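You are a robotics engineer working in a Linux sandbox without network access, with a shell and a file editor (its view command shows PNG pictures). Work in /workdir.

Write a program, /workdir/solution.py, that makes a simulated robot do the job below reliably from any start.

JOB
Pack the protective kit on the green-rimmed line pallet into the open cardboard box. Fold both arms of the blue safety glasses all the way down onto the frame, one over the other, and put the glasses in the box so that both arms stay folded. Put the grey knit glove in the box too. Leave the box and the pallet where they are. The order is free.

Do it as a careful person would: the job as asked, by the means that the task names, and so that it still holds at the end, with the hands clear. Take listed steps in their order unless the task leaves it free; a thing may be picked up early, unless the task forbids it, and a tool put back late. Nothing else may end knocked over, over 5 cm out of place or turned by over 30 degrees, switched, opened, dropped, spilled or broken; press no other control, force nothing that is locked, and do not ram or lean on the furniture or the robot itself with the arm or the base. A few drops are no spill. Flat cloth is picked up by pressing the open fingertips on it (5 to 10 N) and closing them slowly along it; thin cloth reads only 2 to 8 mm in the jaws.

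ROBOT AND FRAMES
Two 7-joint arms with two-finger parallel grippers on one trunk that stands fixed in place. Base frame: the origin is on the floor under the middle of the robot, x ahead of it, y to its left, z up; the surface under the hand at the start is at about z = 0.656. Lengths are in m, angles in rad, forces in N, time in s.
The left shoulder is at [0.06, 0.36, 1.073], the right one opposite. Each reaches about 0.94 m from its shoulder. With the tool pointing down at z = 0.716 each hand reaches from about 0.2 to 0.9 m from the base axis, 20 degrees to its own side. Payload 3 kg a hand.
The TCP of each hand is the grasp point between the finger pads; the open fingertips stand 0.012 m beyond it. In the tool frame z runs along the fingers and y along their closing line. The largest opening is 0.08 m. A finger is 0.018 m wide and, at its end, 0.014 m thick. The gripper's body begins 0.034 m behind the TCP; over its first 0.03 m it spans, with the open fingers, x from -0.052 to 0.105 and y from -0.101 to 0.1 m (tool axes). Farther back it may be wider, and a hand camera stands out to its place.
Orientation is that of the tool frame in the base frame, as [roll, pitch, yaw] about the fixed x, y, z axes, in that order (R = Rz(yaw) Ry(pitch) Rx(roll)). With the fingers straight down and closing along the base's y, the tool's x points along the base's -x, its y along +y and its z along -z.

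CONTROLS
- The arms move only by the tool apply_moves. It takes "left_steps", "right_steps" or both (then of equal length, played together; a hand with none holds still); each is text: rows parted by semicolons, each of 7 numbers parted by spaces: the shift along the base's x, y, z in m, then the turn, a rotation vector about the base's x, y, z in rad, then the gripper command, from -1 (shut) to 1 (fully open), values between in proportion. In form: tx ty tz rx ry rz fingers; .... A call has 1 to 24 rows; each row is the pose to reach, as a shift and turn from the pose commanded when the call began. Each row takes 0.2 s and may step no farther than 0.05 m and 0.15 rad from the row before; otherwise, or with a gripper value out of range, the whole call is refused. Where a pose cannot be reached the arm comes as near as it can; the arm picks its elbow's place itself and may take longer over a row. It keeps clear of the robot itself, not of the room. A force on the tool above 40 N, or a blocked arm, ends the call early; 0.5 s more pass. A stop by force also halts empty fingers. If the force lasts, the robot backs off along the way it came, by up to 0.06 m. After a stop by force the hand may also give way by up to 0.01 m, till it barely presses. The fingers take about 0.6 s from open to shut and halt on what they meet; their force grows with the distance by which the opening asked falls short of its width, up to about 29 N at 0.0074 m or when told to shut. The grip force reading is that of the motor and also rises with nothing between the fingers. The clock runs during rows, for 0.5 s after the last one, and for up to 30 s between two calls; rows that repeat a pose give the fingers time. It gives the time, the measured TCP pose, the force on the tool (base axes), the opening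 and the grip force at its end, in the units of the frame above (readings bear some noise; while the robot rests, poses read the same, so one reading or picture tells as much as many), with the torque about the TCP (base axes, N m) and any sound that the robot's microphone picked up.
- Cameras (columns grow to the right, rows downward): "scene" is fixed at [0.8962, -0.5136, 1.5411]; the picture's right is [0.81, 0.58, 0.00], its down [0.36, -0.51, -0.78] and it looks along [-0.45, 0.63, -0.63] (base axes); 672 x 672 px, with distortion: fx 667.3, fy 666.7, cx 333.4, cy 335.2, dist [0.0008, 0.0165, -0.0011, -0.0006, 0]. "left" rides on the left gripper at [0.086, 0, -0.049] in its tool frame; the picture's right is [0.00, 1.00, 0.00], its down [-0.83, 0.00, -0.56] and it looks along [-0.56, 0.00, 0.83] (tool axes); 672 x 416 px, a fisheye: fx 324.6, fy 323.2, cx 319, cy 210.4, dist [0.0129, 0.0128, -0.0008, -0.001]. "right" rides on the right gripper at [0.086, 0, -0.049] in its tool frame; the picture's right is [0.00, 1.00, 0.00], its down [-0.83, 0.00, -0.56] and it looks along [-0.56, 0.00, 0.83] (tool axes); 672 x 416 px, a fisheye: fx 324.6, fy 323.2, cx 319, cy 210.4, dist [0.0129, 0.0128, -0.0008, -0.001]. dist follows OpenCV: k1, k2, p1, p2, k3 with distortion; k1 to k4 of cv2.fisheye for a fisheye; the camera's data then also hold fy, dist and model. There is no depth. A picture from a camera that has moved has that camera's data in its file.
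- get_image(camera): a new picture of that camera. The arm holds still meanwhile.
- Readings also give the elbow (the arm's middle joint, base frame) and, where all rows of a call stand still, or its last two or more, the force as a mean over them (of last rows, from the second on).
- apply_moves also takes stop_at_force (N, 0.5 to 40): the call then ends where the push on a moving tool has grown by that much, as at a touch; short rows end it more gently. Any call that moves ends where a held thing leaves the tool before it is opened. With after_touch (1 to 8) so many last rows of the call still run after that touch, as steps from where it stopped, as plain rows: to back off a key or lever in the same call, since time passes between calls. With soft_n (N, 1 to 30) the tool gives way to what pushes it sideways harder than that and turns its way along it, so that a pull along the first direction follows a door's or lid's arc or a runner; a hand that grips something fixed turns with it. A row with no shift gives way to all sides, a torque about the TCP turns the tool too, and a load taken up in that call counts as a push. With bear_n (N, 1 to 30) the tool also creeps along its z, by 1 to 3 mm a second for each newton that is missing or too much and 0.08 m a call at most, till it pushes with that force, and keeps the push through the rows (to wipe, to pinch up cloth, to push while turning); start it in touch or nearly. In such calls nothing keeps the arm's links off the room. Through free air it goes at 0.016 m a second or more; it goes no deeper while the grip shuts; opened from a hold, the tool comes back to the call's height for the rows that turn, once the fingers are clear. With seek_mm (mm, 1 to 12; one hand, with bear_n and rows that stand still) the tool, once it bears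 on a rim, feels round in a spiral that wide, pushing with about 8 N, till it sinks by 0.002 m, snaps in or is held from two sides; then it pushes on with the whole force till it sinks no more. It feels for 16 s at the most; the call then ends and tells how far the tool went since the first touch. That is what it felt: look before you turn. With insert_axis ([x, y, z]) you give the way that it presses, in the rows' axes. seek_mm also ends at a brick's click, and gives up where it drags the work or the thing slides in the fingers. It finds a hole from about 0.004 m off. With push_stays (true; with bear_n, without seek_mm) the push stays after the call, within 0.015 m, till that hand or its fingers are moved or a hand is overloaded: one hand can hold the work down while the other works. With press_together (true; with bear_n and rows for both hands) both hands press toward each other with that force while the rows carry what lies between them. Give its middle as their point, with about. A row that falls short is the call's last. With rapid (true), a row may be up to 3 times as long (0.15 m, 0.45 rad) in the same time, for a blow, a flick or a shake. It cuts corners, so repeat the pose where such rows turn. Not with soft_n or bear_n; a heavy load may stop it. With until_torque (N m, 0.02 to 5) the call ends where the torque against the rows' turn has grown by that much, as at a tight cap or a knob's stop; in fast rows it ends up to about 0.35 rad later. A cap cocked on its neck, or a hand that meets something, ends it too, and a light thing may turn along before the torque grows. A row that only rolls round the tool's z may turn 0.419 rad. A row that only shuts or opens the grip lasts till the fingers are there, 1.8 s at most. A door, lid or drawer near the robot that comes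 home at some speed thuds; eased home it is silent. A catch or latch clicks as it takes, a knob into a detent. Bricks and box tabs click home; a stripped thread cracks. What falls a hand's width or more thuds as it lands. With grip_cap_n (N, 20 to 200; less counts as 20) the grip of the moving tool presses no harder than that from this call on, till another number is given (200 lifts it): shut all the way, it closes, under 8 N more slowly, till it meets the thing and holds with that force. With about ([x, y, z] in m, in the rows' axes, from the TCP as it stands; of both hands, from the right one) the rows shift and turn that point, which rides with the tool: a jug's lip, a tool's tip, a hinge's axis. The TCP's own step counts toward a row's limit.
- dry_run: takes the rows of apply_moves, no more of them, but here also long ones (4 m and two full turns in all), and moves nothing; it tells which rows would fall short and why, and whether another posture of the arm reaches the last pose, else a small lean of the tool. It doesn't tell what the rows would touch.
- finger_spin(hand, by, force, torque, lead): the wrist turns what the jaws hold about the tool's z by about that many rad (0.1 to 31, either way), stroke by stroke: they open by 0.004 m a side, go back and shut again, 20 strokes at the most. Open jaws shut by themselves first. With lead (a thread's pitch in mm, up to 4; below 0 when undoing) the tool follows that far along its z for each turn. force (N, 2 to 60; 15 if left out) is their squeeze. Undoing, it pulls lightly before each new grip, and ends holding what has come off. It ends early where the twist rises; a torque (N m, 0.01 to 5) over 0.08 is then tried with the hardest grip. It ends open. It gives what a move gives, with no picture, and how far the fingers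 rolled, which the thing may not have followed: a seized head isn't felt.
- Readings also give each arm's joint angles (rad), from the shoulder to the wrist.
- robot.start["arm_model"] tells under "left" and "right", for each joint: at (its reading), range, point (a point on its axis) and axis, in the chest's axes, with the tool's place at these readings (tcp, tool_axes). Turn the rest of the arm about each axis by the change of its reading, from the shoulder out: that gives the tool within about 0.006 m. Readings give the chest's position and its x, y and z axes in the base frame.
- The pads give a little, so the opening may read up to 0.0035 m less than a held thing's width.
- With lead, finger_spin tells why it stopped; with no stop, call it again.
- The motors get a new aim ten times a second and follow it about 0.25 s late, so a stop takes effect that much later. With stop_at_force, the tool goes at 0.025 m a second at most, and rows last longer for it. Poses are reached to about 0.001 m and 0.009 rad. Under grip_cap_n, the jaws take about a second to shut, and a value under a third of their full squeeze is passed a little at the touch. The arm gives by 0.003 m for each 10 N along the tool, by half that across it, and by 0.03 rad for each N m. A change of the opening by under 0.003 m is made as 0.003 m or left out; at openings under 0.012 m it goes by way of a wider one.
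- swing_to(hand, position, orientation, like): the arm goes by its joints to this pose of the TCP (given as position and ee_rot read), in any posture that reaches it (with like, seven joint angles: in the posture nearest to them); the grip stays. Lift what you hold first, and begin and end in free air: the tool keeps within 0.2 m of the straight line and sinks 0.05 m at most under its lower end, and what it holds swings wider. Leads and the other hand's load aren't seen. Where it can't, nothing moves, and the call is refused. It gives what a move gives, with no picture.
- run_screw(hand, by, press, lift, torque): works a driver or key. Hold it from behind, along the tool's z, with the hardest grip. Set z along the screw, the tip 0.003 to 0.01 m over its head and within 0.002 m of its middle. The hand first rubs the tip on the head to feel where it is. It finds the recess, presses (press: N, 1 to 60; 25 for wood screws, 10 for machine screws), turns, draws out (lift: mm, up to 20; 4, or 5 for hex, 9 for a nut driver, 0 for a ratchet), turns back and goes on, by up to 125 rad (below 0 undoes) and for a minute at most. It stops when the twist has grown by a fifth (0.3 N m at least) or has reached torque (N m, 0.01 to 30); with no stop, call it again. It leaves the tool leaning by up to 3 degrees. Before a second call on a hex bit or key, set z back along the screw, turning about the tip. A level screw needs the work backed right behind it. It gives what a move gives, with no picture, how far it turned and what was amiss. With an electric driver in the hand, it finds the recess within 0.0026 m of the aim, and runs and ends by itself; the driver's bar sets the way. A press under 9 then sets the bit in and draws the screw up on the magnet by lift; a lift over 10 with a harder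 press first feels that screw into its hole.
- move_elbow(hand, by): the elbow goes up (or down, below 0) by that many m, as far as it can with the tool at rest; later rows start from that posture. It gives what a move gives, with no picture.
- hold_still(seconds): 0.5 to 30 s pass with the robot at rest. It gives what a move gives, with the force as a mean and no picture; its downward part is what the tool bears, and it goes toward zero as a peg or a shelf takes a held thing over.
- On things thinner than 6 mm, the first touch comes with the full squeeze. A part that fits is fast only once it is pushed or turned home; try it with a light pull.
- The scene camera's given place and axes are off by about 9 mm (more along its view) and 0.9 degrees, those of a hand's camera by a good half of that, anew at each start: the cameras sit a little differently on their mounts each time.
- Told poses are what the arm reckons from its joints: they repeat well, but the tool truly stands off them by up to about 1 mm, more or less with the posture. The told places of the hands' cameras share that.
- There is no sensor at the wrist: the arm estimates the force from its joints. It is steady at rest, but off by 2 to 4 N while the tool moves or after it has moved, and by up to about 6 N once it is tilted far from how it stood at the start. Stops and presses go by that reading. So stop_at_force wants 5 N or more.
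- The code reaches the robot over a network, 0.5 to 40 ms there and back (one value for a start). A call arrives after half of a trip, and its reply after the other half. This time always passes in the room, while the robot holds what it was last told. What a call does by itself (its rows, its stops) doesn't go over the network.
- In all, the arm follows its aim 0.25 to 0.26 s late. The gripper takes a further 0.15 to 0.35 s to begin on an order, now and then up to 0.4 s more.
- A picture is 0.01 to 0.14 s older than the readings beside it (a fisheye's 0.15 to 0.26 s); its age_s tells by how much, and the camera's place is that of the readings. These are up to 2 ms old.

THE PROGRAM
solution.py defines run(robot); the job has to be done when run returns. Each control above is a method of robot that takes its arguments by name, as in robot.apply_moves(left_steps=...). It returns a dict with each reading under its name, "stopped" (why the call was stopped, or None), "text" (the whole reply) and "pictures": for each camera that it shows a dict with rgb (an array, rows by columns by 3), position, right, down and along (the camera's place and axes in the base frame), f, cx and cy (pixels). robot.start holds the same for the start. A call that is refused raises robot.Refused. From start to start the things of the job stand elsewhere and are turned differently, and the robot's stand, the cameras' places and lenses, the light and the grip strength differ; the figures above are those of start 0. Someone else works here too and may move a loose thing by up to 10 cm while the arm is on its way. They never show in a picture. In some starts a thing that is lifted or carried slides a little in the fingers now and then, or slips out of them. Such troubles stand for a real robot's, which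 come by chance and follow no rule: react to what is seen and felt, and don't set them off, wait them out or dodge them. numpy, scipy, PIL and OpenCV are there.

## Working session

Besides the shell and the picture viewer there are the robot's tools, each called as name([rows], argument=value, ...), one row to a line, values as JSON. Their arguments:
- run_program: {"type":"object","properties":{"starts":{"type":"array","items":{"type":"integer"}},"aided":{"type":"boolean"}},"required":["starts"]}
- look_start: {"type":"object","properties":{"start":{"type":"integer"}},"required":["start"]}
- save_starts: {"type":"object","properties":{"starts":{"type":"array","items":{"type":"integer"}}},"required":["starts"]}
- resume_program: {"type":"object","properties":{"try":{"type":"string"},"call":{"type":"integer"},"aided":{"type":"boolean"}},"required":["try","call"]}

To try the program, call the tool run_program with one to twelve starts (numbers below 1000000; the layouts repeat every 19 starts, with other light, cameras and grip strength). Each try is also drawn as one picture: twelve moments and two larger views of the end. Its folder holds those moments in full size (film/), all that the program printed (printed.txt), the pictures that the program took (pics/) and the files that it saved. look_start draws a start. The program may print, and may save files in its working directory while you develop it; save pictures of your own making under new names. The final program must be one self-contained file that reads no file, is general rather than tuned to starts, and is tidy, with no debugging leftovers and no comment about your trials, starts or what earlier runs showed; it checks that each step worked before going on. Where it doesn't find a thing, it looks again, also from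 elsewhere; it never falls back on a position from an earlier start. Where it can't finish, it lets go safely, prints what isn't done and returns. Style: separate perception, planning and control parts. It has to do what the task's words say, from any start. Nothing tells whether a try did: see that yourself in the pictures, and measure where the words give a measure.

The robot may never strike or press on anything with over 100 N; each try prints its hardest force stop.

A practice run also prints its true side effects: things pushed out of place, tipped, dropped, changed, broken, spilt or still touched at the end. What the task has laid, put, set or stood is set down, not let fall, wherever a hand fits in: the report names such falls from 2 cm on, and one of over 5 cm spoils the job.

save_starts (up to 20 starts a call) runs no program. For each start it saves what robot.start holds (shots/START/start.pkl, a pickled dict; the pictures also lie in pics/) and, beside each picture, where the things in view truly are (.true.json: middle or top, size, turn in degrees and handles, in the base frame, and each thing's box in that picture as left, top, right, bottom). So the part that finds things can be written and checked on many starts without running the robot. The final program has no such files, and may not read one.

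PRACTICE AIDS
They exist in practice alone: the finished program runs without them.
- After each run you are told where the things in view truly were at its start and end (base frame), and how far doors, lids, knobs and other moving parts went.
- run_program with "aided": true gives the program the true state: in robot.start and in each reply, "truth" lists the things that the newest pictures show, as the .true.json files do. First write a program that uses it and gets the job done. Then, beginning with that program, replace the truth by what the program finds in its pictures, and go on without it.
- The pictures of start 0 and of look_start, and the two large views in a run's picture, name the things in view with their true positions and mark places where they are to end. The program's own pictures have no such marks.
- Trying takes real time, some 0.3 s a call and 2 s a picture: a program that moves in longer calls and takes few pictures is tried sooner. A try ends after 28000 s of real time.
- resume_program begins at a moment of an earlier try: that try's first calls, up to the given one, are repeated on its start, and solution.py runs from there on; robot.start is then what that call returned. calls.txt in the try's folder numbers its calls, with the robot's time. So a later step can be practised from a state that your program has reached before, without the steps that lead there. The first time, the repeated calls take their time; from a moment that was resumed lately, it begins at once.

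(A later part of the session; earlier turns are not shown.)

```bash
cd /workdir && cat dev/p5_job.py
```

```text
# ======================================================================================
# The job: keep track of the things, and choose the next step from what is seen
# ======================================================================================

PALLET_HEIGHT = 0.72        # first guess; the fit of the glasses measures it
GOOD_MATCH = 0.75
SURE_MATCH = 0.88
MOST_STEPS = 14
MOST_PRESSES = 2


class Moved(Setback):
    """A picture taken on the way shows a thing away from where it was."""


def surroundings(place, size):
    """The corners of a cube that rests on a place."""
    return place + size * (np.array(list(product((-0.5, 0.5), repeat=3))) + Z / 2)


def points_of(thing):
    return NO_POINTS if thing is None else thing.points()


class Scout:
    """Moves the hand cameras to find the things, and holds what is known about them.

    `box`, `glasses` and `glove` are None while they have not been found.
    """

    def __init__(self, rig, planner, pilot):
        self.rig, self.planner, self.pilot = rig, planner, pilot
        self.table = PALLET_HEIGHT
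        self.glasses = self.glove = None
        self.calibrated = set()
        self.wary = True                        # whether the things are checked on the way to them
        self.views = list(rig.first_views)      # the latest pictures, oldest first

    @property
    def box(self):
        return self.planner.box

    def survey(self, alarmed):
        """Find all three things afresh. If an alarm proves false, the next approach goes unchecked."""
        before = self.places()
        if self.box is None and not self.spot_box():
            return
        uncalibrated = [] if self.calibrated else HANDS
        for hand in uncalibrated:
            self.find_glasses(hand)
        for _ in range(3):
            if self.measure_box() or not self.spot_box():
                break
        if not uncalibrated:
            self.track_glasses(self.glasses)
        self.track_glove(self.glove)
        after = self.places()
        self.wary = not (alarmed and len(before) == len(after) and np.allclose(before, after, atol=0.006))

    def places(self):
        """A few points on each known thing, by which a move of any of them shows."""
        things = [thing for thing in (self.glasses, self.glove) if thing is not None]
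        return np.vstack([thing.world([0 * X, 0.07 * X]) for thing in things] + [self.box.origin if self.box else NO_POINTS])

    def view(self, name):
        self.views = self.views[-3:] + [self.rig.view(name)]
        return self.views[-1]

    def look(self, hand, points, yaws, lean=0.0, distance=0.34):
        """A list with one view of the points, or an empty one if the hand can't get there."""
        path = self.planner.look(hand, points, yaws, lean, distance)
        if path is None:
            return []
        self.pilot.fly(path)
        self.rig.jaws(hand, FULL_OPENING)
        return [self.view(hand)]

    def wider_search(self):
        """Groups of views from ever more places: the latest ones, then new ones all over the work."""
        yield self.views[::-1]
        for hand in HANDS:
            self.pilot.park(hand)
        yield [self.view("scene")]
        for lookout in self.planner.lookouts():
            self.pilot.fly(lookout)
            yield [self.view(lookout.hand)]

    def hand_for(self, place):
        """The hand that is to look at a place: the one at work, if it is not too far away."""
        hand = self.pilot.busy_hand
        if hand is None or np.linalg.norm((place - self.planner.arms[hand].shoulder)[:2]) > HOVER_REACH:
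            return self.planner.nearer_hand(place)
        return hand

    def support_at(self, place):
        return self.box.floor if self.box.contains(place) else self.table

    # ---- the box ----

    def spot_box(self):
        """Place the box roughly, from whatever views show it. Returns whether one did."""
        for views in self.wider_search():
            near = spot_colour(views, cardboard_mask, self.table + 0.6 * BOX_HEIGHT, 0.25)
            box = None if near is None else fit_box(views, near, self.table, 0.008)
            if box is not None:
                self.planner.box = box
                return True
        return False

    def measure_box(self):
        """Fit the box in a view from above it. Returns whether it fitted."""
        rim = self.box.corners(BOX_RIM + 0.02, BOX_HEIGHT + 0.001)
        views = self.look(self.hand_for(self.box.origin), rim, self.box.yaw + np.array([-1, 1]) * np.pi / 2, 0.3, 0.38)
        box = fit_box(views, self.box.origin, self.table, 0.004)
        if box is None or box_match(views[0], box) < 0.7:
            return False
        self.planner.box = box
        return True

    def check_box(self, hand):
        if box_has_moved(self.view(hand), self.box) and self.wary:
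            raise Moved("the box is not where it was")

    # ---- the glasses ----

    def examine_glasses(self, hand, near):
        """Fit the glasses in views from three sides, or None. This also calibrates the hand's camera, once."""
        camera = self.rig.cameras[hand]
        toward, views = azimuth(near - self.planner.arms[hand].shoulder), []
        for side, lean in ((-1.3, 0.3), (0.0, 0.0), (1.3, 0.15)):
            place = np.array([*near[:2], self.support_at(near)])
            views += self.look(hand, surroundings(place, 0.13), [toward + side], lean)
            near = spot_colour(views, frame_mask, place[2] + 0.04, 0.09)
            if near is None:
                return None
        glasses, mounts, match = search_glasses(views, near, self.support_at(near), self.box,
                                                () if hand in self.calibrated else (camera,))
        if match < GOOD_MATCH:
            return None
        if not self.calibrated and not self.box.contains(glasses.middle):
            self.table = glasses.lowest
        camera.mount = mounts.get(camera, camera.mount)
        self.calibrated.add(hand)
        return glasses

    def find_glasses(self, hand=None):
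        for views in self.wider_search():
            near = spot_colour(views, frame_mask, self.table + 0.04, 0.09)
            self.glasses = None if near is None else self.examine_glasses(hand or self.hand_for(near), near)
            if self.glasses is not None:
                return

    def track_glasses(self, expected):
        """Look at the glasses from the side, where they are expected; search if they are not so."""
        if expected is not None:
            sides = expected.yaw + np.array([-1, 1]) * np.pi / 2
            views = self.look(self.hand_for(expected.middle), expected.points(), sides)
            self.glasses, _ = fit_glasses(views, expected, self.support_at(expected.middle))
            if worst_match(views, self.glasses, self.box) > SURE_MATCH and self.glasses.open_arms == expected.open_arms:
                return
        self.find_glasses()

    def check_glasses(self, hand):
        self.check_box(hand)
        if glasses_have_moved(self.views[-1], self.glasses, self.box) and self.wary:
            raise Moved("the glasses are not where they were")

    # ---- the glove ----

    def examine_glove(self, expected):
        """The glove as a view from above the place of `expected` shows it, or None."""
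        hand = self.hand_for(expected.base)
        views = self.look(hand, expected.points(), expected.yaw + np.array([-0.7, 0.0, 0.7]), 0.3)
        return find_glove(views[0], self.table, self.box, expected) if views else None

    def track_glove(self, expected):
        """Look at the glove where it is expected; search if it is not there."""
        self.glove = None if expected is None else self.examine_glove(expected)
        for views in self.wider_search() if self.glove is None else ():
            glimpse = next(filter(None, (find_glove(view, self.table, self.box) for view in views)), None)
            self.glove = None if glimpse is None else self.examine_glove(glimpse)
            if self.glove is not None:
                return

    def check_glove(self, hand):
        self.check_box(hand)
        if glove_has_moved(self.views[-1], self.glove, self.box) and self.wary:
            raise Moved("the glove is not where it was")

    # ---- the pallet ----

    def bare_top(self, place):
        """A map of the free pallet around a place, from two views."""
        hand = self.planner.nearer_hand(place - Y * 0.2)
        toward, views = azimuth(place - self.planner.arms[hand].shoulder), []
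        for side in (-0.8, 0.8):
            views += self.look(hand, surroundings(place, 0.1), [toward + side], 0.3, 0.45)
        return BareTop(views, place, self.table, self.box)


class Packer:
    """Does the job step by step, looking again after each step."""

    def __init__(self, robot):
        self.rig, self.planner = Rig(robot), Planner(robot.start)
        self.pilot = Pilot(self.rig, self.planner)
        self.scout = Scout(self.rig, self.planner, self.pilot)
        self.presses_due = [MOST_PRESSES] * 2       # for each arm; none once it is felt and seen on its stop

    def packed(self, thing):
        return thing is not None and self.planner.box.contains(thing.points()).mean() > 0.9

    def fold_glasses(self):
        """Fold an arm that is open or not known to be on its stop. Returns whether one was."""
        scout, glasses = self.scout, self.scout.glasses
        due = [arm for arm in (LEFT_ARM, RIGHT_ARM) if arm in glasses.open_arms or self.presses_due[arm] > 0]
        plan = self.planner.next_fold(glasses, due, points_of(scout.glove), self.pilot.busy_hand)
        if plan is None:
            return False
        arm, path = plan
        felt = self.pilot.fold(path, scout.check_glasses)
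        scout.track_glasses(glasses.with_folded(arm))
        seen = scout.glasses is not None and scout.glasses.folds[arm] > FOLD_STOP - FOLD_TOLERANCE / 2
        self.presses_due[arm] = 0 if felt and seen else self.presses_due[arm] - 1
        return True

    def move_glasses(self, motion, move, *checks):
        """Carry or shift the glasses. If that goes wrong, their arms have to be pressed again."""
        try:
            motion(move, self.scout.check_glasses, *checks)
        except Moved:
            raise
        except Setback:
            self.presses_due = [MOST_PRESSES] * 2
            raise
        self.scout.track_glasses(move.result)

    def pack_glasses(self):
        """Lay the folded glasses in the box, leaving room for the glove. Returns whether there was a way to."""
        scout = self.scout
        next_hold = None if scout.glove is None or self.packed(scout.glove) else wrist_hold(scout.glove)
        move = self.planner.pack(frame_holds(scout.glasses), points_of(scout.glove), next_hold)
        if move is None:
            return False
        self.move_glasses(self.pilot.carry, move, scout.check_box)
        return True

    def shift_glasses(self):
        """Move the glasses to a place on the pallet with room to work. Returns whether there was a way to."""
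        scout, glasses, others = self.scout, self.scout.glasses, points_of(self.scout.glove)
        holds = [arm_hold(glasses, arm) for arm in glasses.raised_arms] + frame_holds(glasses)
        move = self.planner.make_room(holds, frame_holds(glasses)[0], scout.bare_top(glasses.base), others,
                                      lambda moved: self.planner.glasses_workable(moved, others))
        if move is None:
            return False
        self.move_glasses(self.pilot.shift, move)
        return True

    def glasses_step(self):
        """Do the next thing that the glasses need. Returns whether anything was done."""
        glasses = self.scout.glasses
        if glasses is None or not frame_holds(glasses):
            return False
        if self.packed(glasses):
            return self.fold_glasses() if glasses.lens_down else bool(glasses.open_arms) and self.pack_glasses()
        if not self.planner.glasses_workable(glasses, points_of(self.scout.glove)) and self.shift_glasses():
            return True
        return (glasses.lens_down and self.fold_glasses()) or (not glasses.raised_arms and self.pack_glasses())

    def shift_glove(self):
        """Move the glove to a place on the pallet from which it can be packed. Returns whether there was a way to."""
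        scout, glove, others = self.scout, self.scout.glove, points_of(self.scout.glasses)
        holds = [wrist_hold(glove), finger_hold(glove)]
        move = self.planner.make_room(holds, holds[0], scout.bare_top(glove.hem), others,
                                      lambda moved: self.planner.pack([wrist_hold(moved)], others) is not None)
        if move is None:
            return False
        self.pilot.shift(move, scout.check_glove)
        scout.track_glove(move.result)
        scout.measure_box()                         # the pallet rolls easily
        return True

    def glove_step(self):
        """Pack the glove, or first move it to where that goes well. Returns whether anything was done."""
        scout, glove = self.scout, self.scout.glove
        if glove is None or self.packed(glove):
            return False
        move = self.planner.pack([wrist_hold(glove)], points_of(scout.glasses))
        near_hand = self.planner.nearer_hand(scout.box.origin)
        if (move is None or (move.put.score < -0.03 and move.put.hand != near_hand)) and self.shift_glove():
            return True
        if move is None:
            return False
        self.pilot.carry(move, scout.check_glove, scout.check_box)
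        scout.track_glove(move.result)
        scout.track_glasses(scout.glasses)
        return True

    def work(self):
        """Take steps until none is left. After a setback all things are looked for afresh."""
        setback = Setback("nothing is known yet")
        for _ in range(MOST_STEPS):
            try:
                if setback is not None:
                    self.scout.survey(isinstance(setback, Moved))
                setback = None
                if self.scout.box is None or not (self.glasses_step() or self.glove_step()):
                    return
                self.scout.wary = True
            except Setback as trouble:
                print(f"Looking again: {trouble}.")
                setback = trouble
                if isinstance(trouble, Blocked):
                    self.planner.keep_further_off()

    def left_undone(self):
        glasses = self.scout.glasses
        checks = {"the glasses are not seen to be folded": glasses is not None and not glasses.open_arms,
                  "the glasses are not seen in the box": self.packed(glasses),
                  "the glove is not seen in the box": self.packed(self.scout.glove)}
        return [words for words, done in checks.items() if not done]


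def run(robot):
    packer = Packer(robot)
    packer.work()
    packer.pilot.withdraw()
    undone = packer.left_undone()
    print(f"Not done: {'; '.join(undone)}." if undone else "The glasses are folded and packed, and so is the glove.")
```

```bash
cd /workdir && cat dev/p4_control.py
```

```text
# ======================================================================================
# Control: moves, jaws and pictures
# ======================================================================================

MOST_ROWS = 24
FREE_STEP = 0.030           # length of a row in free air,
LOADED_STEP = 0.018         # with a thing in the hand,
NEAR_STEP = 0.007           # and close to the work
TURN_STEP = 0.10
TOUCH_FORCE = 7.0
SEAT_FORCE = 8.0
BUMP_FORCE = 12.0


class Setback(Exception):
    """A step did not go as planned; the scene has to be looked at again."""


class Blocked(Setback):
    """The arm ran into something."""


class Rig:
    """The robot's arms, jaws and cameras."""

    def __init__(self, robot):
        self.robot, self.readings = robot, robot.start
        self.openings = dict.fromkeys(HANDS, FULL_OPENING)
        self.cameras = {name: Camera(picture) for name, picture in robot.start["pictures"].items()}
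        self.first_views = [View(self.cameras[name], picture) for name, picture in robot.start["pictures"].items()]

    def pose(self, hand):
        return (np.array(self.readings[f"{hand}_position"]),
                Rotation.from_euler("xyz", self.readings[f"{hand}_ee_rot"]).as_matrix())

    def width(self, hand):
        return self.readings[f"{hand}_gripper_width"]

    def view(self, name):
        """A picture taken at rest, since the hand cameras lag behind the readings."""
        self.readings = self.robot.hold_still(seconds=0.5)
        picture = self.robot.get_image(camera=name)["pictures"][name]
        return View(self.cameras[name], picture, self.width(name) if name in HANDS else FULL_OPENING)

    def swing(self, path):
        """Go by the joints to the hover at which a path starts."""
        angles = Rotation.from_matrix(path.orientations[0]).as_euler("xyz")
        self._call(self.robot.swing_to, hand=path.hand, position=path.positions[0].tolist(),
                   orientation=angles.tolist(), like=path.joints.tolist())
        if self.readings["stopped"] or np.linalg.norm(self.pose(path.hand)[0] - path.positions[0]) > 0.01:
            raise Setback(f"the {path.hand} hand did not reach its hover")

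    def glide(self, hand, poses, step=FREE_STEP):
        """Move in straight lines through the poses."""
        stop = self._play(hand, self._rows(hand, poses, step))
        if stop:
            raise (Blocked if "blocked" in stop else Setback)(f"the {hand} hand {stop.split(';')[0]}")

    def feel(self, hand, position, step, force=TOUCH_FORCE):
        """Move slowly to a position, stopping at a touch. Returns whether it touched."""
        rows = self._rows(hand, [(position, self.pose(hand)[1])], step)
        return bool(self._play(hand, rows, stop_at_force=force))

    def jaws(self, hand, opening):
        self.openings[hand] = opening
        self._play(hand, [self.pose(hand)])

    def grip(self, hand):
        """Shut the jaws, and wait until they have sunk into what they hold."""
        for _ in range(5):
            before = self.width(hand)
            self.jaws(hand, 0.0)
            if before - self.width(hand) < 0.0007:
                return

    def _rows(self, hand, poses, step):
        """The way through the poses, cut into steps that the controller accepts."""
        rows = [self.pose(hand)]
        for position, orientation in poses:
            last_position, last_orientation = rows[-1]
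            shift, spin = position - last_position, turn_between(last_orientation, orientation)
            count = int(max(np.linalg.norm(shift) / step, np.linalg.norm(spin) / TURN_STEP)) + 1
            rows += [(last_position + shift * share, turn(spin * share) @ last_orientation)
                     for share in np.arange(1, count + 1) / count]
        return rows[1:]

    def _play(self, hand, rows, **options):
        """Send the rows. Returns why they were stopped, or None."""
        grip = 2 * self.openings[hand] / FULL_OPENING - 1
        for first in range(0, len(rows), MOST_ROWS):
            position, orientation = self.pose(hand)
            steps = "; ".join(" ".join(f"{number:.5f}" for number in (*(p - position), *turn_between(orientation, o), grip))
                              for p, o in rows[first:first + MOST_ROWS])
            self._call(self.robot.apply_moves, **{f"{hand}_steps": steps}, **options)
            if self.readings["stopped"]:
                return self.readings["stopped"]
        return None

    def _call(self, control, **arguments):
        try:
            self.readings = control(**arguments)
        except self.robot.Refused as refusal:
            raise Setback(f"a move was refused: {refusal}") from refusal


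class Pilot:
    """Makes whole motions of one hand at a time, with the other hand parked."""

    def __init__(self, rig, planner):
        self.rig, self.planner = rig, planner
        self.busy_hand = None

    def rise(self, hand, hover=HOVER_EMPTY, step=FREE_STEP):
        position, orientation = self.rig.pose(hand)
        if self.planner.box is not None and position[2] < self.planner.box.rim + hover - 0.005:
            way = self.planner.descent(hand, position, hover)[-2::-1]
            self.rig.glide(hand, [(point, orientation) for point in way], step)

    def park(self, hand):
        parking = self.planner.parking(hand)
        if np.linalg.norm(self.rig.pose(hand)[0] - parking.positions[0]) > 0.02:
            self.rise(hand)
            self.rig.swing(parking)

    def withdraw(self):
        """Leave the work with both hands, as far as each can."""
        for hand in sorted(HANDS, key=lambda hand: hand != self.busy_hand):
            try:
                self.park(hand)
            except Setback as setback:
                print(f"Could not withdraw: {setback}.")

    def fly(self, path):
        """Bring a hand to the hover at which a path starts."""
        self.park(HANDS[1 - HANDS.index(path.hand)])
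        self.rise(path.hand)
        self.rig.swing(path)
        self.busy_hand = path.hand

    def come_down(self, path, opening, check):
        """Follow a path's descent, calling `check` at its hover and again shortly before its end."""
        self.fly(path)
        self.rig.jaws(path.hand, opening)
        check(path.hand)
        self.rig.glide(path.hand, path.poses(1, DESCENT_STEPS - 1))
        check(path.hand)
        if self.rig.feel(path.hand, path.positions[DESCENT_STEPS - 1], 0.005, BUMP_FORCE):
            raise Setback(f"the {path.hand} hand met something on its way down")

    def fold(self, path, check):
        """Sweep an arm of the glasses down and press it lightly. Returns whether its stop was felt."""
        self.come_down(path, 0.0, check)
        sweep = path.poses(DESCENT_STEPS, DESCENT_STEPS + SWEEP_STEPS)
        end, orientation = sweep.pop()
        self.rig.glide(path.hand, sweep + [(end + 0.003 * Z, orientation)], NEAR_STEP)
        felt = self.rig.feel(path.hand, end - 0.008 * Z, 0.0005, SEAT_FORCE)
        self.rig.glide(path.hand, [(end + 0.02 * Z, orientation)], NEAR_STEP)
        self.rise(path.hand)
        return felt

    def pick(self, take, hold, check):
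        self.come_down(take, hold.opening, check)
        self.rig.grip(take.hand)
        self.check_grip(take.hand, hold)

    def holds(self, hand, hold):
        return self.rig.openings[hand] == 0 and hold.widths[0] < self.rig.width(hand) < hold.widths[1]

    def check_grip(self, hand, hold):
        if not self.holds(hand, hold):
            raise Setback(f"the {hand} hand does not hold its thing")

    def lay(self, path, hold, start):
        """Follow a path from the step `start` on, feel for the support at its end, and let go."""
        hand, end = path.hand, path.positions[-1]
        self.rig.glide(hand, path.poses(start, -1) + [(end + 0.02 * Z, path.orientations[-1])], LOADED_STEP)
        self.check_grip(hand, hold)
        self.rig.feel(hand, end, 0.002)
        self.release(hand, hold)

    def release(self, hand, hold):
        self.rig.jaws(hand, hold.opening)
        position, orientation = self.rig.pose(hand)
        self.rig.glide(hand, [(position + 0.04 * Z, orientation)], NEAR_STEP)
        self.rise(hand)

    def put_back(self, take, hold):
        """After a setback: return what the hand still holds to where it lay, and let go."""
        if not self.holds(take.hand, hold):
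            self.release(take.hand, hold)
        elif np.linalg.norm(self.rig.pose(take.hand)[0] - hold.point) < 0.01:
            self.release(take.hand, hold)
        else:
            self.rise(take.hand, HOVER_LOADED, LOADED_STEP)
            self.rig.swing(take)
            self.lay(take, hold, 1)

    def carry(self, move, check, check_box):
        """Take a thing, lift it over the rim, and lay it in the box."""
        hand = move.take.hand
        try:
            self.pick(move.take, move.hold, check)
            self.rig.glide(hand, move.take.poses(0, -1)[::-1], LOADED_STEP)
            self.check_grip(hand, move.hold)
            self.rig.swing(move.put)
            check_box(hand)
            self.lay(move.put, move.hold, 1)
        except Setback:
            self.put_back(move.take, move.hold)
            raise

    def shift(self, move, check):
        """Take a thing, and move it low over the pallet."""
        try:
            self.pick(move.take, move.hold, check)
            self.lay(move.put, move.hold, 0)
        except Setback:
            self.put_back(move.take, move.hold)
            raise
```

```bash
cd /workdir && cat dev/p3b_plans.py
```

```text
HAND_SPHERES = hand_spheres()
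SHUT_FINGERTIPS = 0.001 * np.array(list(product(range(-9, 10, 2), range(-14, 15, 2), range(-12, 1, 2))))
NO_POINTS = np.zeros((0, 3))
WALL_GAP = 0.010            # least distance kept from the box,
THING_GAP = 0.007           # from other things,
WORK_GAP = 0.0035           # and of the gripper's body from the thing worked on
AMPLE_MARGIN = 0.020        # more room than this makes a path no better
HOVER_EMPTY = 0.075         # height of the TCP over the box's rim while the arm swings
HOVER_LOADED = 0.140
HOVER_REACH = 0.71          # farthest that the TCP hovers from the shoulder
DESCENT_STEPS = 7
SWEEP_STEPS = 11
CARRY_STEPS = 6


@dataclass
class Path:
    """Tool poses for one hand, with the postures in which they start and end."""
    hand: str
    positions: np.ndarray
    orientations: np.ndarray
    joints: np.ndarray
    end_joints: np.ndarray
    score: float

    def poses(self, start=0, stop=None):
        return list(zip(self.positions, self.orientations))[start:stop]


@dataclass
class Hold:
    """How a thing may be taken."""
    thing: Thing
    point: np.ndarray       # the TCP's place on it
    grips: list             # pairs of a tool orientation and its cost
    opening: float
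    widths: tuple           # what the jaws read while they hold it
    release_lift: float     # how much higher it is let go than it was taken
    carry_lift: float       # how high it is lifted to be moved over the pallet

    @cached_property
    def body(self):
        return self.thing.points()

    def laid(self, spots, points):
        """Where points of the thing come to be when it is set down at each spot (x, y, z, turn)."""
        return (points - self.thing.base) @ turn(spots[:, 3:] * Z).transpose(0, 2, 1) + spots[:, None, :3]

    def load(self, grip, radius=0.004):
        """The thing as spheres in the tool frame."""
        points = (thinned(self.body, 40) - self.point) @ grip
        return np.column_stack([points, np.full(len(points), radius)])

    def moved(self, spot):
        """The thing as it lies once it is set down at a spot."""
        return replace(self.thing, origin=self.laid(spot[None], self.thing.origin[None])[0, 0],
                       axes=turn(Z * spot[3]) @ self.thing.axes)


@dataclass
class Move:
    """A way to move a thing: the hold, the paths that take it and set it down, and the spot where it ends."""
    hold: Hold
    take: Path
    put: Path
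    spot: np.ndarray

    @property
    def score(self):
        return self.take.score + self.put.score

    @property
    def result(self):
        return self.hold.moved(self.spot)


def grips_across(yaw, leans, rolls=(0.0,)):
    """Orientations whose jaws close across the heading `yaw`, leaning along it and rolled about it."""
    def both_ways(sizes):
        return sorted({sign * size for size in sizes for sign in (-1, 1)})
    return [(turn(heading(yaw) * roll) @ tool_down(yaw + flip, lean, yaw), 0.015 * abs(lean) + 0.1 * abs(roll))
            for flip, lean, roll in product((0, np.pi), both_ways(leans), both_ways(rolls))]


def frame_holds(glasses):
    """The ways to take the glasses by their frame, the best first; none if they stand on end."""
    places = {(0, 0, 1): [(-0.052, 0.0, 0.021), (0.052, 0.0, 0.021)],       # lens down: across an end, where it rises
              (0, 0, -1): [(-0.035, 0.0, 0.006), (0.035, 0.0, 0.006)],      # lens up: across the lens
              (0, -1, 0): [(-0.022, 0.007, 0.025)],                         # on an edge: over lens and arms,
              (0, 1, 0): [(0.0, 0.014, 0.025)]}                             # which also shuts the arms
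    grips, held = grips_across(glasses.yaw, (0.0, 0.2, 0.4)), glasses if glasses.lens_down else glasses.folded
    return [Hold(held, glasses.world(place), [(grip, cost + 0.015 * rank) for grip, cost in grips],
                 FULL_OPENING if glasses.nearest_way[1] else 0.07, (0.028, 0.055), 0.001, 0.04)
            for rank, place in enumerate(places.get(tuple(glasses.nearest_way), []))]


def arm_hold(glasses, arm):
    """By the top of a standing arm."""
    along = Glasses.arm_axes(arm, glasses.folds[arm])[0] @ glasses.axes.T
    grips = grips_across(glasses.yaw + np.pi / 2, (0.0, 0.25, 0.5, 0.7), (0.0, 0.25))
    return Hold(glasses, glasses.world(HINGES[arm] - 0.002 * Y) + 0.086 * along, grips, 0.04, (0.001, 0.012), 0.0, 0.04)


def wrist_hold(glove):
    """Across the glove's wrist, short of the thumb."""
    return Hold(glove, glove.world([0.043, 0.0, 0.017]), grips_across(glove.yaw, (0.0, 0.2, 0.4)), FULL_OPENING,
                (0.002, 0.035), 0.012, 0.085)


def finger_hold(glove):
    """Across the ends of the glove's fingers, to draw it away from the box."""
    return Hold(glove, glove.world([0.160, -0.013 * glove.thumb, 0.015]), grips_across(glove.yaw, (0.0, 0.2, 0.4)),
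                FULL_OPENING, (0.002, 0.045), 0.006, 0.02)


def distance_to(points, centres):
    return cKDTree(points).query(centres)[0] if len(points) else np.full(centres.shape[:-1], np.inf)


def crowding(points, laid):
    """The cost of laying a thing close to, or over, these points."""
    apart = distance_to(points * (X + Y), laid * (X + Y))
    return 0.08 * np.clip(1 - apart.min(axis=1) / 0.03, 0, 1) ** 2 + 0.3 * np.mean(apart < 0.014, axis=1)


class Planner:
    """Chooses tool paths that the arms can follow without touching anything but their work."""

    def __init__(self, start):
        chest = np.array(start["chest position"])
        self.arms = {hand: ArmModel(start["arm_model"][hand], chest) for hand in HANDS}
        self.box = None
        self.wall_gap = WALL_GAP

    def keep_further_off(self):
        """Leave more room to the box from now on."""
        self.wall_gap += 0.006

    # ---- paths in general ----

    def descent(self, hand, position, hover):
        """Positions from a hover straight down to `position`; a far hover is drawn in a little."""
        top = np.array([position[0], position[1], max(self.box.rim + hover, position[2])])
        out = (top - self.arms[hand].shoulder) * (X + Y)
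        start = top - unit(out) * max(np.linalg.norm(out) - HOVER_REACH, 0)
        top[2] = max(top[2] - 0.06, position[2])
        return np.vstack([start, np.linspace(top, position, DESCENT_STEPS - 1)])

    def rank(self, hand, positions, orientations, costs, opening, others=NO_POINTS, work=None, load=None, joints=None):
        """The candidates that are reachable and clear, best first, as (index, Path).

        positions is candidates x steps x 3; orientations has one entry for each candidate, or for
        each of its steps. No part of the arm may touch `others`. `work` gives, for each step, the
        points that only the fingers may touch. `load` are spheres in the tool frame that have to
        clear the box's walls. `joints` is the posture to start from, if the arm has no choice.
        """
        arm, fingers, (count, steps) = self.arms[hand], finger_spheres(opening), positions.shape[:2]
        orientations = np.broadcast_to(np.reshape(orientations, (count, -1, 3, 3)), (count, steps, 3, 3))
        extra = fingers if load is None else np.vstack([fingers, load])
        tool = np.vstack([HAND_SPHERES, extra])
        at_end = tool[:, :3] @ orientations[:, -1].transpose(0, 2, 1) + positions[:, -1:]
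        alive = np.flatnonzero((self.box.wall_distance(at_end) - tool[:, 3]).min(axis=1) > self.wall_gap)
        if not len(alive):
            return []
        first = np.zeros((count, 7))
        first[alive] = arm.posture(positions[alive, 0], orientations[alive, 0])[0] if joints is None else joints
        joints, margin = first[alive], np.full(len(alive), AMPLE_MARGIN)
        for step in range(steps):
            joints, miss = arm.follow(joints, positions[alive, step], orientations[alive, step])
            centres, radii = arm.body(joints, extra)
            body = len(radii) - len(extra)
            own = body + len(fingers)
            to_work = distance_to(work[step] if work else NO_POINTS, centres[:, :body]) - radii[:body]
            margin = np.min([
                margin,
                (self.box.wall_distance(centres) - radii).min(axis=1) - self.wall_gap,
                (centres[:, :body, 2] - radii[:body]).min(axis=1) - self.box.floor - THING_GAP,
                (distance_to(others, centres[:, :own]) - radii[:own]).min(axis=1) - THING_GAP,
                3 * (to_work.min(axis=1) - WORK_GAP),
                0.1 * (arm.slack(joints) - 0.08),
                np.where(miss < 0.002, np.inf, -1)], axis=0)
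            alive, joints, margin = alive[margin > 0], joints[margin > 0], margin[margin > 0]
            if not len(alive):
                return []
        paths = [(i, Path(hand, positions[i], orientations[i], first[i], end, room - costs[i]))
                 for i, end, room in zip(alive, joints, margin)]
        return sorted(paths, key=lambda pair: -pair[1].score)

    def best(self, *arguments, **options):
        paths = self.rank(*arguments, **options)
        return paths[0][1] if paths else None

    def high_pose(self, hand, ahead, outward, yaw=0.0):
        """A pose well above all things, placed from the hand's shoulder."""
        arm = self.arms[hand]
        position = arm.shoulder + [ahead, outward * np.sign(arm.shoulder[1]), 0.17]
        joints = arm.posture(position, tool_down(yaw))[0][0]
        return Path(hand, position[None], tool_down(yaw)[None], joints, joints, 0.0)

    def parking(self, hand):
        """A pose beside the work, out of the other arm's way."""
        return self.high_pose(hand, 0.32, 0.12)

    def lookouts(self):
        """Poses from which the hand cameras together see all that the arms reach."""
        return [self.high_pose(hand, ahead, outward) for hand in HANDS
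                for ahead, outward in ((0.35, -0.15), (0.60, -0.15), (0.50, -0.36))]

    def nearer_hand(self, place):
        return min(HANDS, key=lambda hand: np.linalg.norm(place - self.arms[hand].shoulder))

    # ---- looking ----

    def look(self, hand, points, yaws, lean=0.0, distance=0.34):
        """A hover from which the hand's camera sees the points, near one of `yaws` and the given lean."""
        middle = (points.min(axis=0) + points.max(axis=0)) / 2
        positions, orientations, costs = [], [], []
        for yaw, tilt, aim in product(np.arange(24) * np.pi / 12, (-0.2, 0.0, 0.2, 0.4, 0.55), (0.08, 0.25, 0.42)):
            orientation = tool_down(yaw, tilt, yaw)
            slope = CAMERA_PITCH - tilt - aim
            sight = heading(yaw) * np.sin(slope) - Z * np.cos(slope)
            eye_over_tcp = orientation @ CAMERA_IN_TOOL
            rise = max(distance * np.cos(slope), self.box.rim + HOVER_EMPTY + eye_over_tcp[2] - middle[2])
            eye = middle - sight * rise / np.cos(slope)
            unseen = np.mean(self.box.hides(eye, points) | ~self._in_sight(points - eye, orientation))
            positions.append([eye - eye_over_tcp])
            orientations.append(orientation)
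            costs.append(unseen + 0.1 * np.abs(wrap(yaw - np.array(yaws))).min() + 0.15 * abs(tilt - lean) + 0.1 * aim)
        return self.best(hand, np.array(positions), np.array(orientations), costs, FULL_OPENING)

    @staticmethod
    def _in_sight(offsets, orientation):
        sine, cosine = np.sin(CAMERA_PITCH), np.cos(CAMERA_PITCH)
        x, y, z = (offsets @ orientation @ np.array([[0, 1, 0], [-cosine, 0, -sine], [-sine, 0, cosine]]).T).T
        across = np.hypot(x, y) + 1e-9
        x, y = np.arctan2(across, z) * np.array([x, y]) / across
        return clear_of_hand(x, y + 0.03, FULL_OPENING) & (y > -0.58) & (np.abs(x) < 0.9)

    # ---- folding ----

    def fold_by(self, hand, glasses, arm, others):
        """The shut fingertips come down behind one arm, sweep it round its hinge to the stop, and rise."""
        angles = np.linspace(min(glasses.folds[arm], FOLD_STOP - 0.1), FOLD_STOP, SWEEP_STEPS)
        other_is_down = glasses.folds[1 - arm] > 1.3
        to_other = glasses.axes[:, 1] * np.sign(HINGES[1 - arm, 1] - HINGES[arm, 1])

        def touching(orientation, angle, gap):
            along, inward, hinge = Glasses.arm_axes(arm, angle) @ glasses.axes.T
            radius = np.interp(angle, [0, FOLD_STOP], [0.078, 0.064])
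            tip = glasses.world(HINGES[arm] - 0.001 * Y) + along * radius - orientation[:, 2] * FINGERTIP
            bulk = SHUT_FINGERTIPS @ orientation.T
            return tip - inward * ((bulk[np.abs(bulk @ hinge) < ROD_RADIUS] @ inward).max() + ROD_RADIUS + 0.001 + gap)

        positions, orientations, costs = [], [], []
        leans = [(0.0, 0.0)] + list(product((0.25, 0.5, 0.7), np.arange(8) * np.pi / 4))
        for quarter, twist, (lean, toward) in product(range(4), (0.0, -0.3, 0.3), leans):
            orientation = tool_down(glasses.yaw + quarter * np.pi / 2 + twist, lean, glasses.yaw + toward)
            dip = other_is_down * max(-orientation[:, 2] @ to_other, 0)     # the low edge would land on the other arm
            if dip < 0.2:
                sweep = [touching(orientation, angle, 0.0) for angle in angles]
                positions.append(np.vstack([self.descent(hand, touching(orientation, angles[0], 0.018), HOVER_EMPTY),
                                            sweep, self.descent(hand, sweep[-1], HOVER_EMPTY)[::-2]]))
                orientations.append(orientation)
                costs.append(0.012 * lean + 0.012 * abs(twist) + 0.002 * (quarter % 2) + 0.04 * dip)
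        angles = np.r_[np.full(DESCENT_STEPS, angles[0]), angles, np.full(DESCENT_STEPS, FOLD_STOP)]
        still = others if other_is_down else np.vstack([others, resample(glasses.arm(1 - arm), 0.008)])
        work = [np.vstack([resample(glasses.arm(arm, angle), 0.008), glasses.world(BROW)]) for angle in angles]
        return self.best(hand, np.array(positions), np.array(orientations), costs, 0.0, still, work)

    def fold_in_turn(self, glasses, arms, others, busy_hand=None):
        """Paths that fold the arms in this order, as far as that can be done. The hand at work is favoured."""
        paths = []
        for arm in arms:
            choice = [path for hand in HANDS if (path := self.fold_by(hand, glasses, arm, others))]
            if not choice:
                break
            paths.append(max(choice, key=lambda path: path.score + 0.006 * (path.hand == busy_hand)))
            glasses, busy_hand = glasses.with_folded(arm), paths[-1].hand
        return paths

    def next_fold(self, glasses, arms, others, busy_hand):
        """The one of `arms` that is best folded first and its path, or None."""
        plans = [(order[0], paths) for order in permutations(arms)
                 if (paths := self.fold_in_turn(glasses, order, others, busy_hand))]
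        if not plans:
            return None
        arm, paths = max(plans, key=lambda plan: sum(1 + path.score for path in plan[1]))
        return arm, paths[0]

    # ---- carrying ----

    def takes(self, hand, hold, others):
        """The ways in which a hand can come down on a thing, best first."""
        orientations, costs = zip(*hold.grips)
        positions = np.repeat(self.descent(hand, hold.point, HOVER_LOADED)[None], len(costs), axis=0)
        work = [hold.body] * DESCENT_STEPS
        return [path for _, path in self.rank(hand, positions, orientations, costs, hold.opening, others, work)]

    def puts(self, hand, grip, hold, spots, costs, others):
        """The ways down from a hover that set a held thing on one of the spots, best first."""
        if not len(spots):
            return []
        ends = hold.laid(spots, hold.point[None])[:, 0] + Z * hold.release_lift
        positions = np.array([self.descent(hand, end, HOVER_LOADED) for end in ends])
        orientations = turn(spots[:, 3:] * Z) @ grip
        return self.rank(hand, positions, orientations, costs, hold.opening, others, load=hold.load(grip))

    def box_spots(self, hold):
        """The spots at which a thing lies on the box's floor, clear of its walls."""
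        grid = product(np.linspace(-0.12, 0.12, 13), np.linspace(-0.08, 0.08, 9), np.arange(12) * np.pi / 6)
        spots = np.array([[*self.box.world([x, y, BOX_FLOOR]), self.box.yaw + yaw - hold.thing.yaw]
                          for x, y, yaw in grid])
        return spots[self.box.contains(hold.laid(spots, hold.body), WALL_GAP + 0.004).all(axis=1)]

    def footprints(self, hold):
        """Parts of the box's floor that a thing and the fingers that lay it could take, with their costs."""
        spots, options = self.box_spots(hold), []
        ways = [(hand, take.orientations[-1], 0.0) for hand in HANDS for take in self.takes(hand, hold, NO_POINTS)[:2]]
        ways += [(self.nearer_hand(self.box.origin), grip, 0.012) for grip, cost in hold.grips if cost == 0]
        for hand, grip, extra in ways:
            shape = np.vstack([hold.body, finger_spheres(hold.opening + 0.02)[:, :3] @ grip.T + hold.point])
            laid = hold.laid(spots, shape)
            paths = self.puts(hand, grip, hold, spots, np.full(len(spots), extra), NO_POINTS)
            options += [(laid[i], -path.score) for i, path in paths[::len(paths) // 80 + 1]]
        return options

    def pack(self, holds, others, next_hold=None):
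        """The best move that lays a thing in the box by one of its holds, or None.

        With `next_hold`, room is left in the box for that thing.
        """
        if self.box.wall_distance(holds[0].body).min() < 0:        # it would catch on a flap
            return None
        spots = self.box_spots(holds[0])
        laid = holds[0].laid(spots, holds[0].body[::2])
        costs = crowding(others, laid)
        footprints = self.footprints(next_hold) if next_hold else []
        if footprints:
            costs += np.min([crowding(shape, laid) + cost for shape, cost in footprints], axis=0)
        moves = [Move(hold, take, put, spots[i]) for hold, hand in product(holds, HANDS)
                 for take in self.takes(hand, hold, others)[:4]
                 for i, put in self.puts(hand, take.orientations[-1], hold, spots, costs, others)[:1]]
        return max(moves, key=lambda move: move.score, default=None)

    # ---- making room ----

    def glasses_workable(self, glasses, others):
        """Whether the glasses can be folded and packed from where they lie."""
        return self.pack(frame_holds(glasses.folded), others) is not None and any(
            len(self.fold_in_turn(glasses, order, others)) == len(order) for order in permutations(glasses.raised_arms))

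    def pallet_spots(self, hold, bare, others):
        """Spots on the bare pallet where the hand nearer to the box can take a thing, and their costs."""
        grid = np.array(list(product(np.arange(-0.39, 0.31, 0.03), np.arange(-0.3, 0.31, 0.03), [0.0],
                                     np.arange(-4, 5) * np.pi / 6)))
        spots = grid + [*hold.thing.base, 0.0]
        laid = hold.laid(spots, thinned(hold.body, 40))
        room = np.minimum(bare.room_at(laid), distance_to(others, laid) - 0.02).min(axis=1)
        costs = (0.04 * np.linalg.norm(grid[:, :2], axis=1) + 0.003 * np.abs(grid[:, 3]) - 0.5 * np.minimum(room, 0.04)
                 - 0.2 * np.minimum(self.box.wall_distance(laid).min(axis=1), 0.12))
        spots, costs = spots[room > 0.015], costs[room > 0.015]
        hand, best = self.nearer_hand(self.box.origin), np.full(len(spots), np.inf)
        for grip in [grip for grip, cost in hold.grips if cost == 0]:
            for i, path in self.puts(hand, grip, hold, spots, costs, others):
                best[i] = min(best[i], -path.score)
        return spots[np.isfinite(best)], best[np.isfinite(best)]

    def shifts(self, take, hold, spots, costs, others):
        """The ways low over the pallet from a take to each of the spots, best first.

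        A thing that lies close to the box may start out as close as it is.
        """
        shares = np.r_[np.linspace(0, 1, CARRY_STEPS), 1.0]
        lifts = np.r_[np.full(CARRY_STEPS, hold.carry_lift), hold.release_lift]
        ends = hold.laid(spots, hold.point[None])
        positions = hold.point + shares[:, None] * (ends - hold.point) + lifts[:, None] * Z
        spins = turn((spots[:, 3, None] * shares).reshape(-1, 1) * Z).reshape(len(spots), -1, 3, 3)
        grip = take.orientations[-1]
        load = hold.load(grip, min(0.004, self.box.wall_distance(hold.body).min() - self.wall_gap - 0.003))
        return self.rank(take.hand, positions, spins @ grip, costs, hold.opening, others, load=load,
                         joints=take.end_joints)

    def make_room(self, holds, packing_hold, bare, others, workable):
        """A move, by one of the holds, to a spot on the pallet where the thing is `workable`, or None."""
        spots, costs = self.pallet_spots(packing_hold, bare, others)
        for hold in holds if len(spots) else ():
            takes = sorted((take for hand in HANDS for take in self.takes(hand, hold, others)), key=lambda t: -t.score)
            moves = [Move(hold, take, shift, spots[i]) for take in takes[:3]
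                     for i, shift in self.shifts(take, hold, spots, costs, others)[:12:3]]
            for move in sorted(moves, key=lambda move: -move.score)[:6]:
                if workable(move.result):
                    return move
        return None
```

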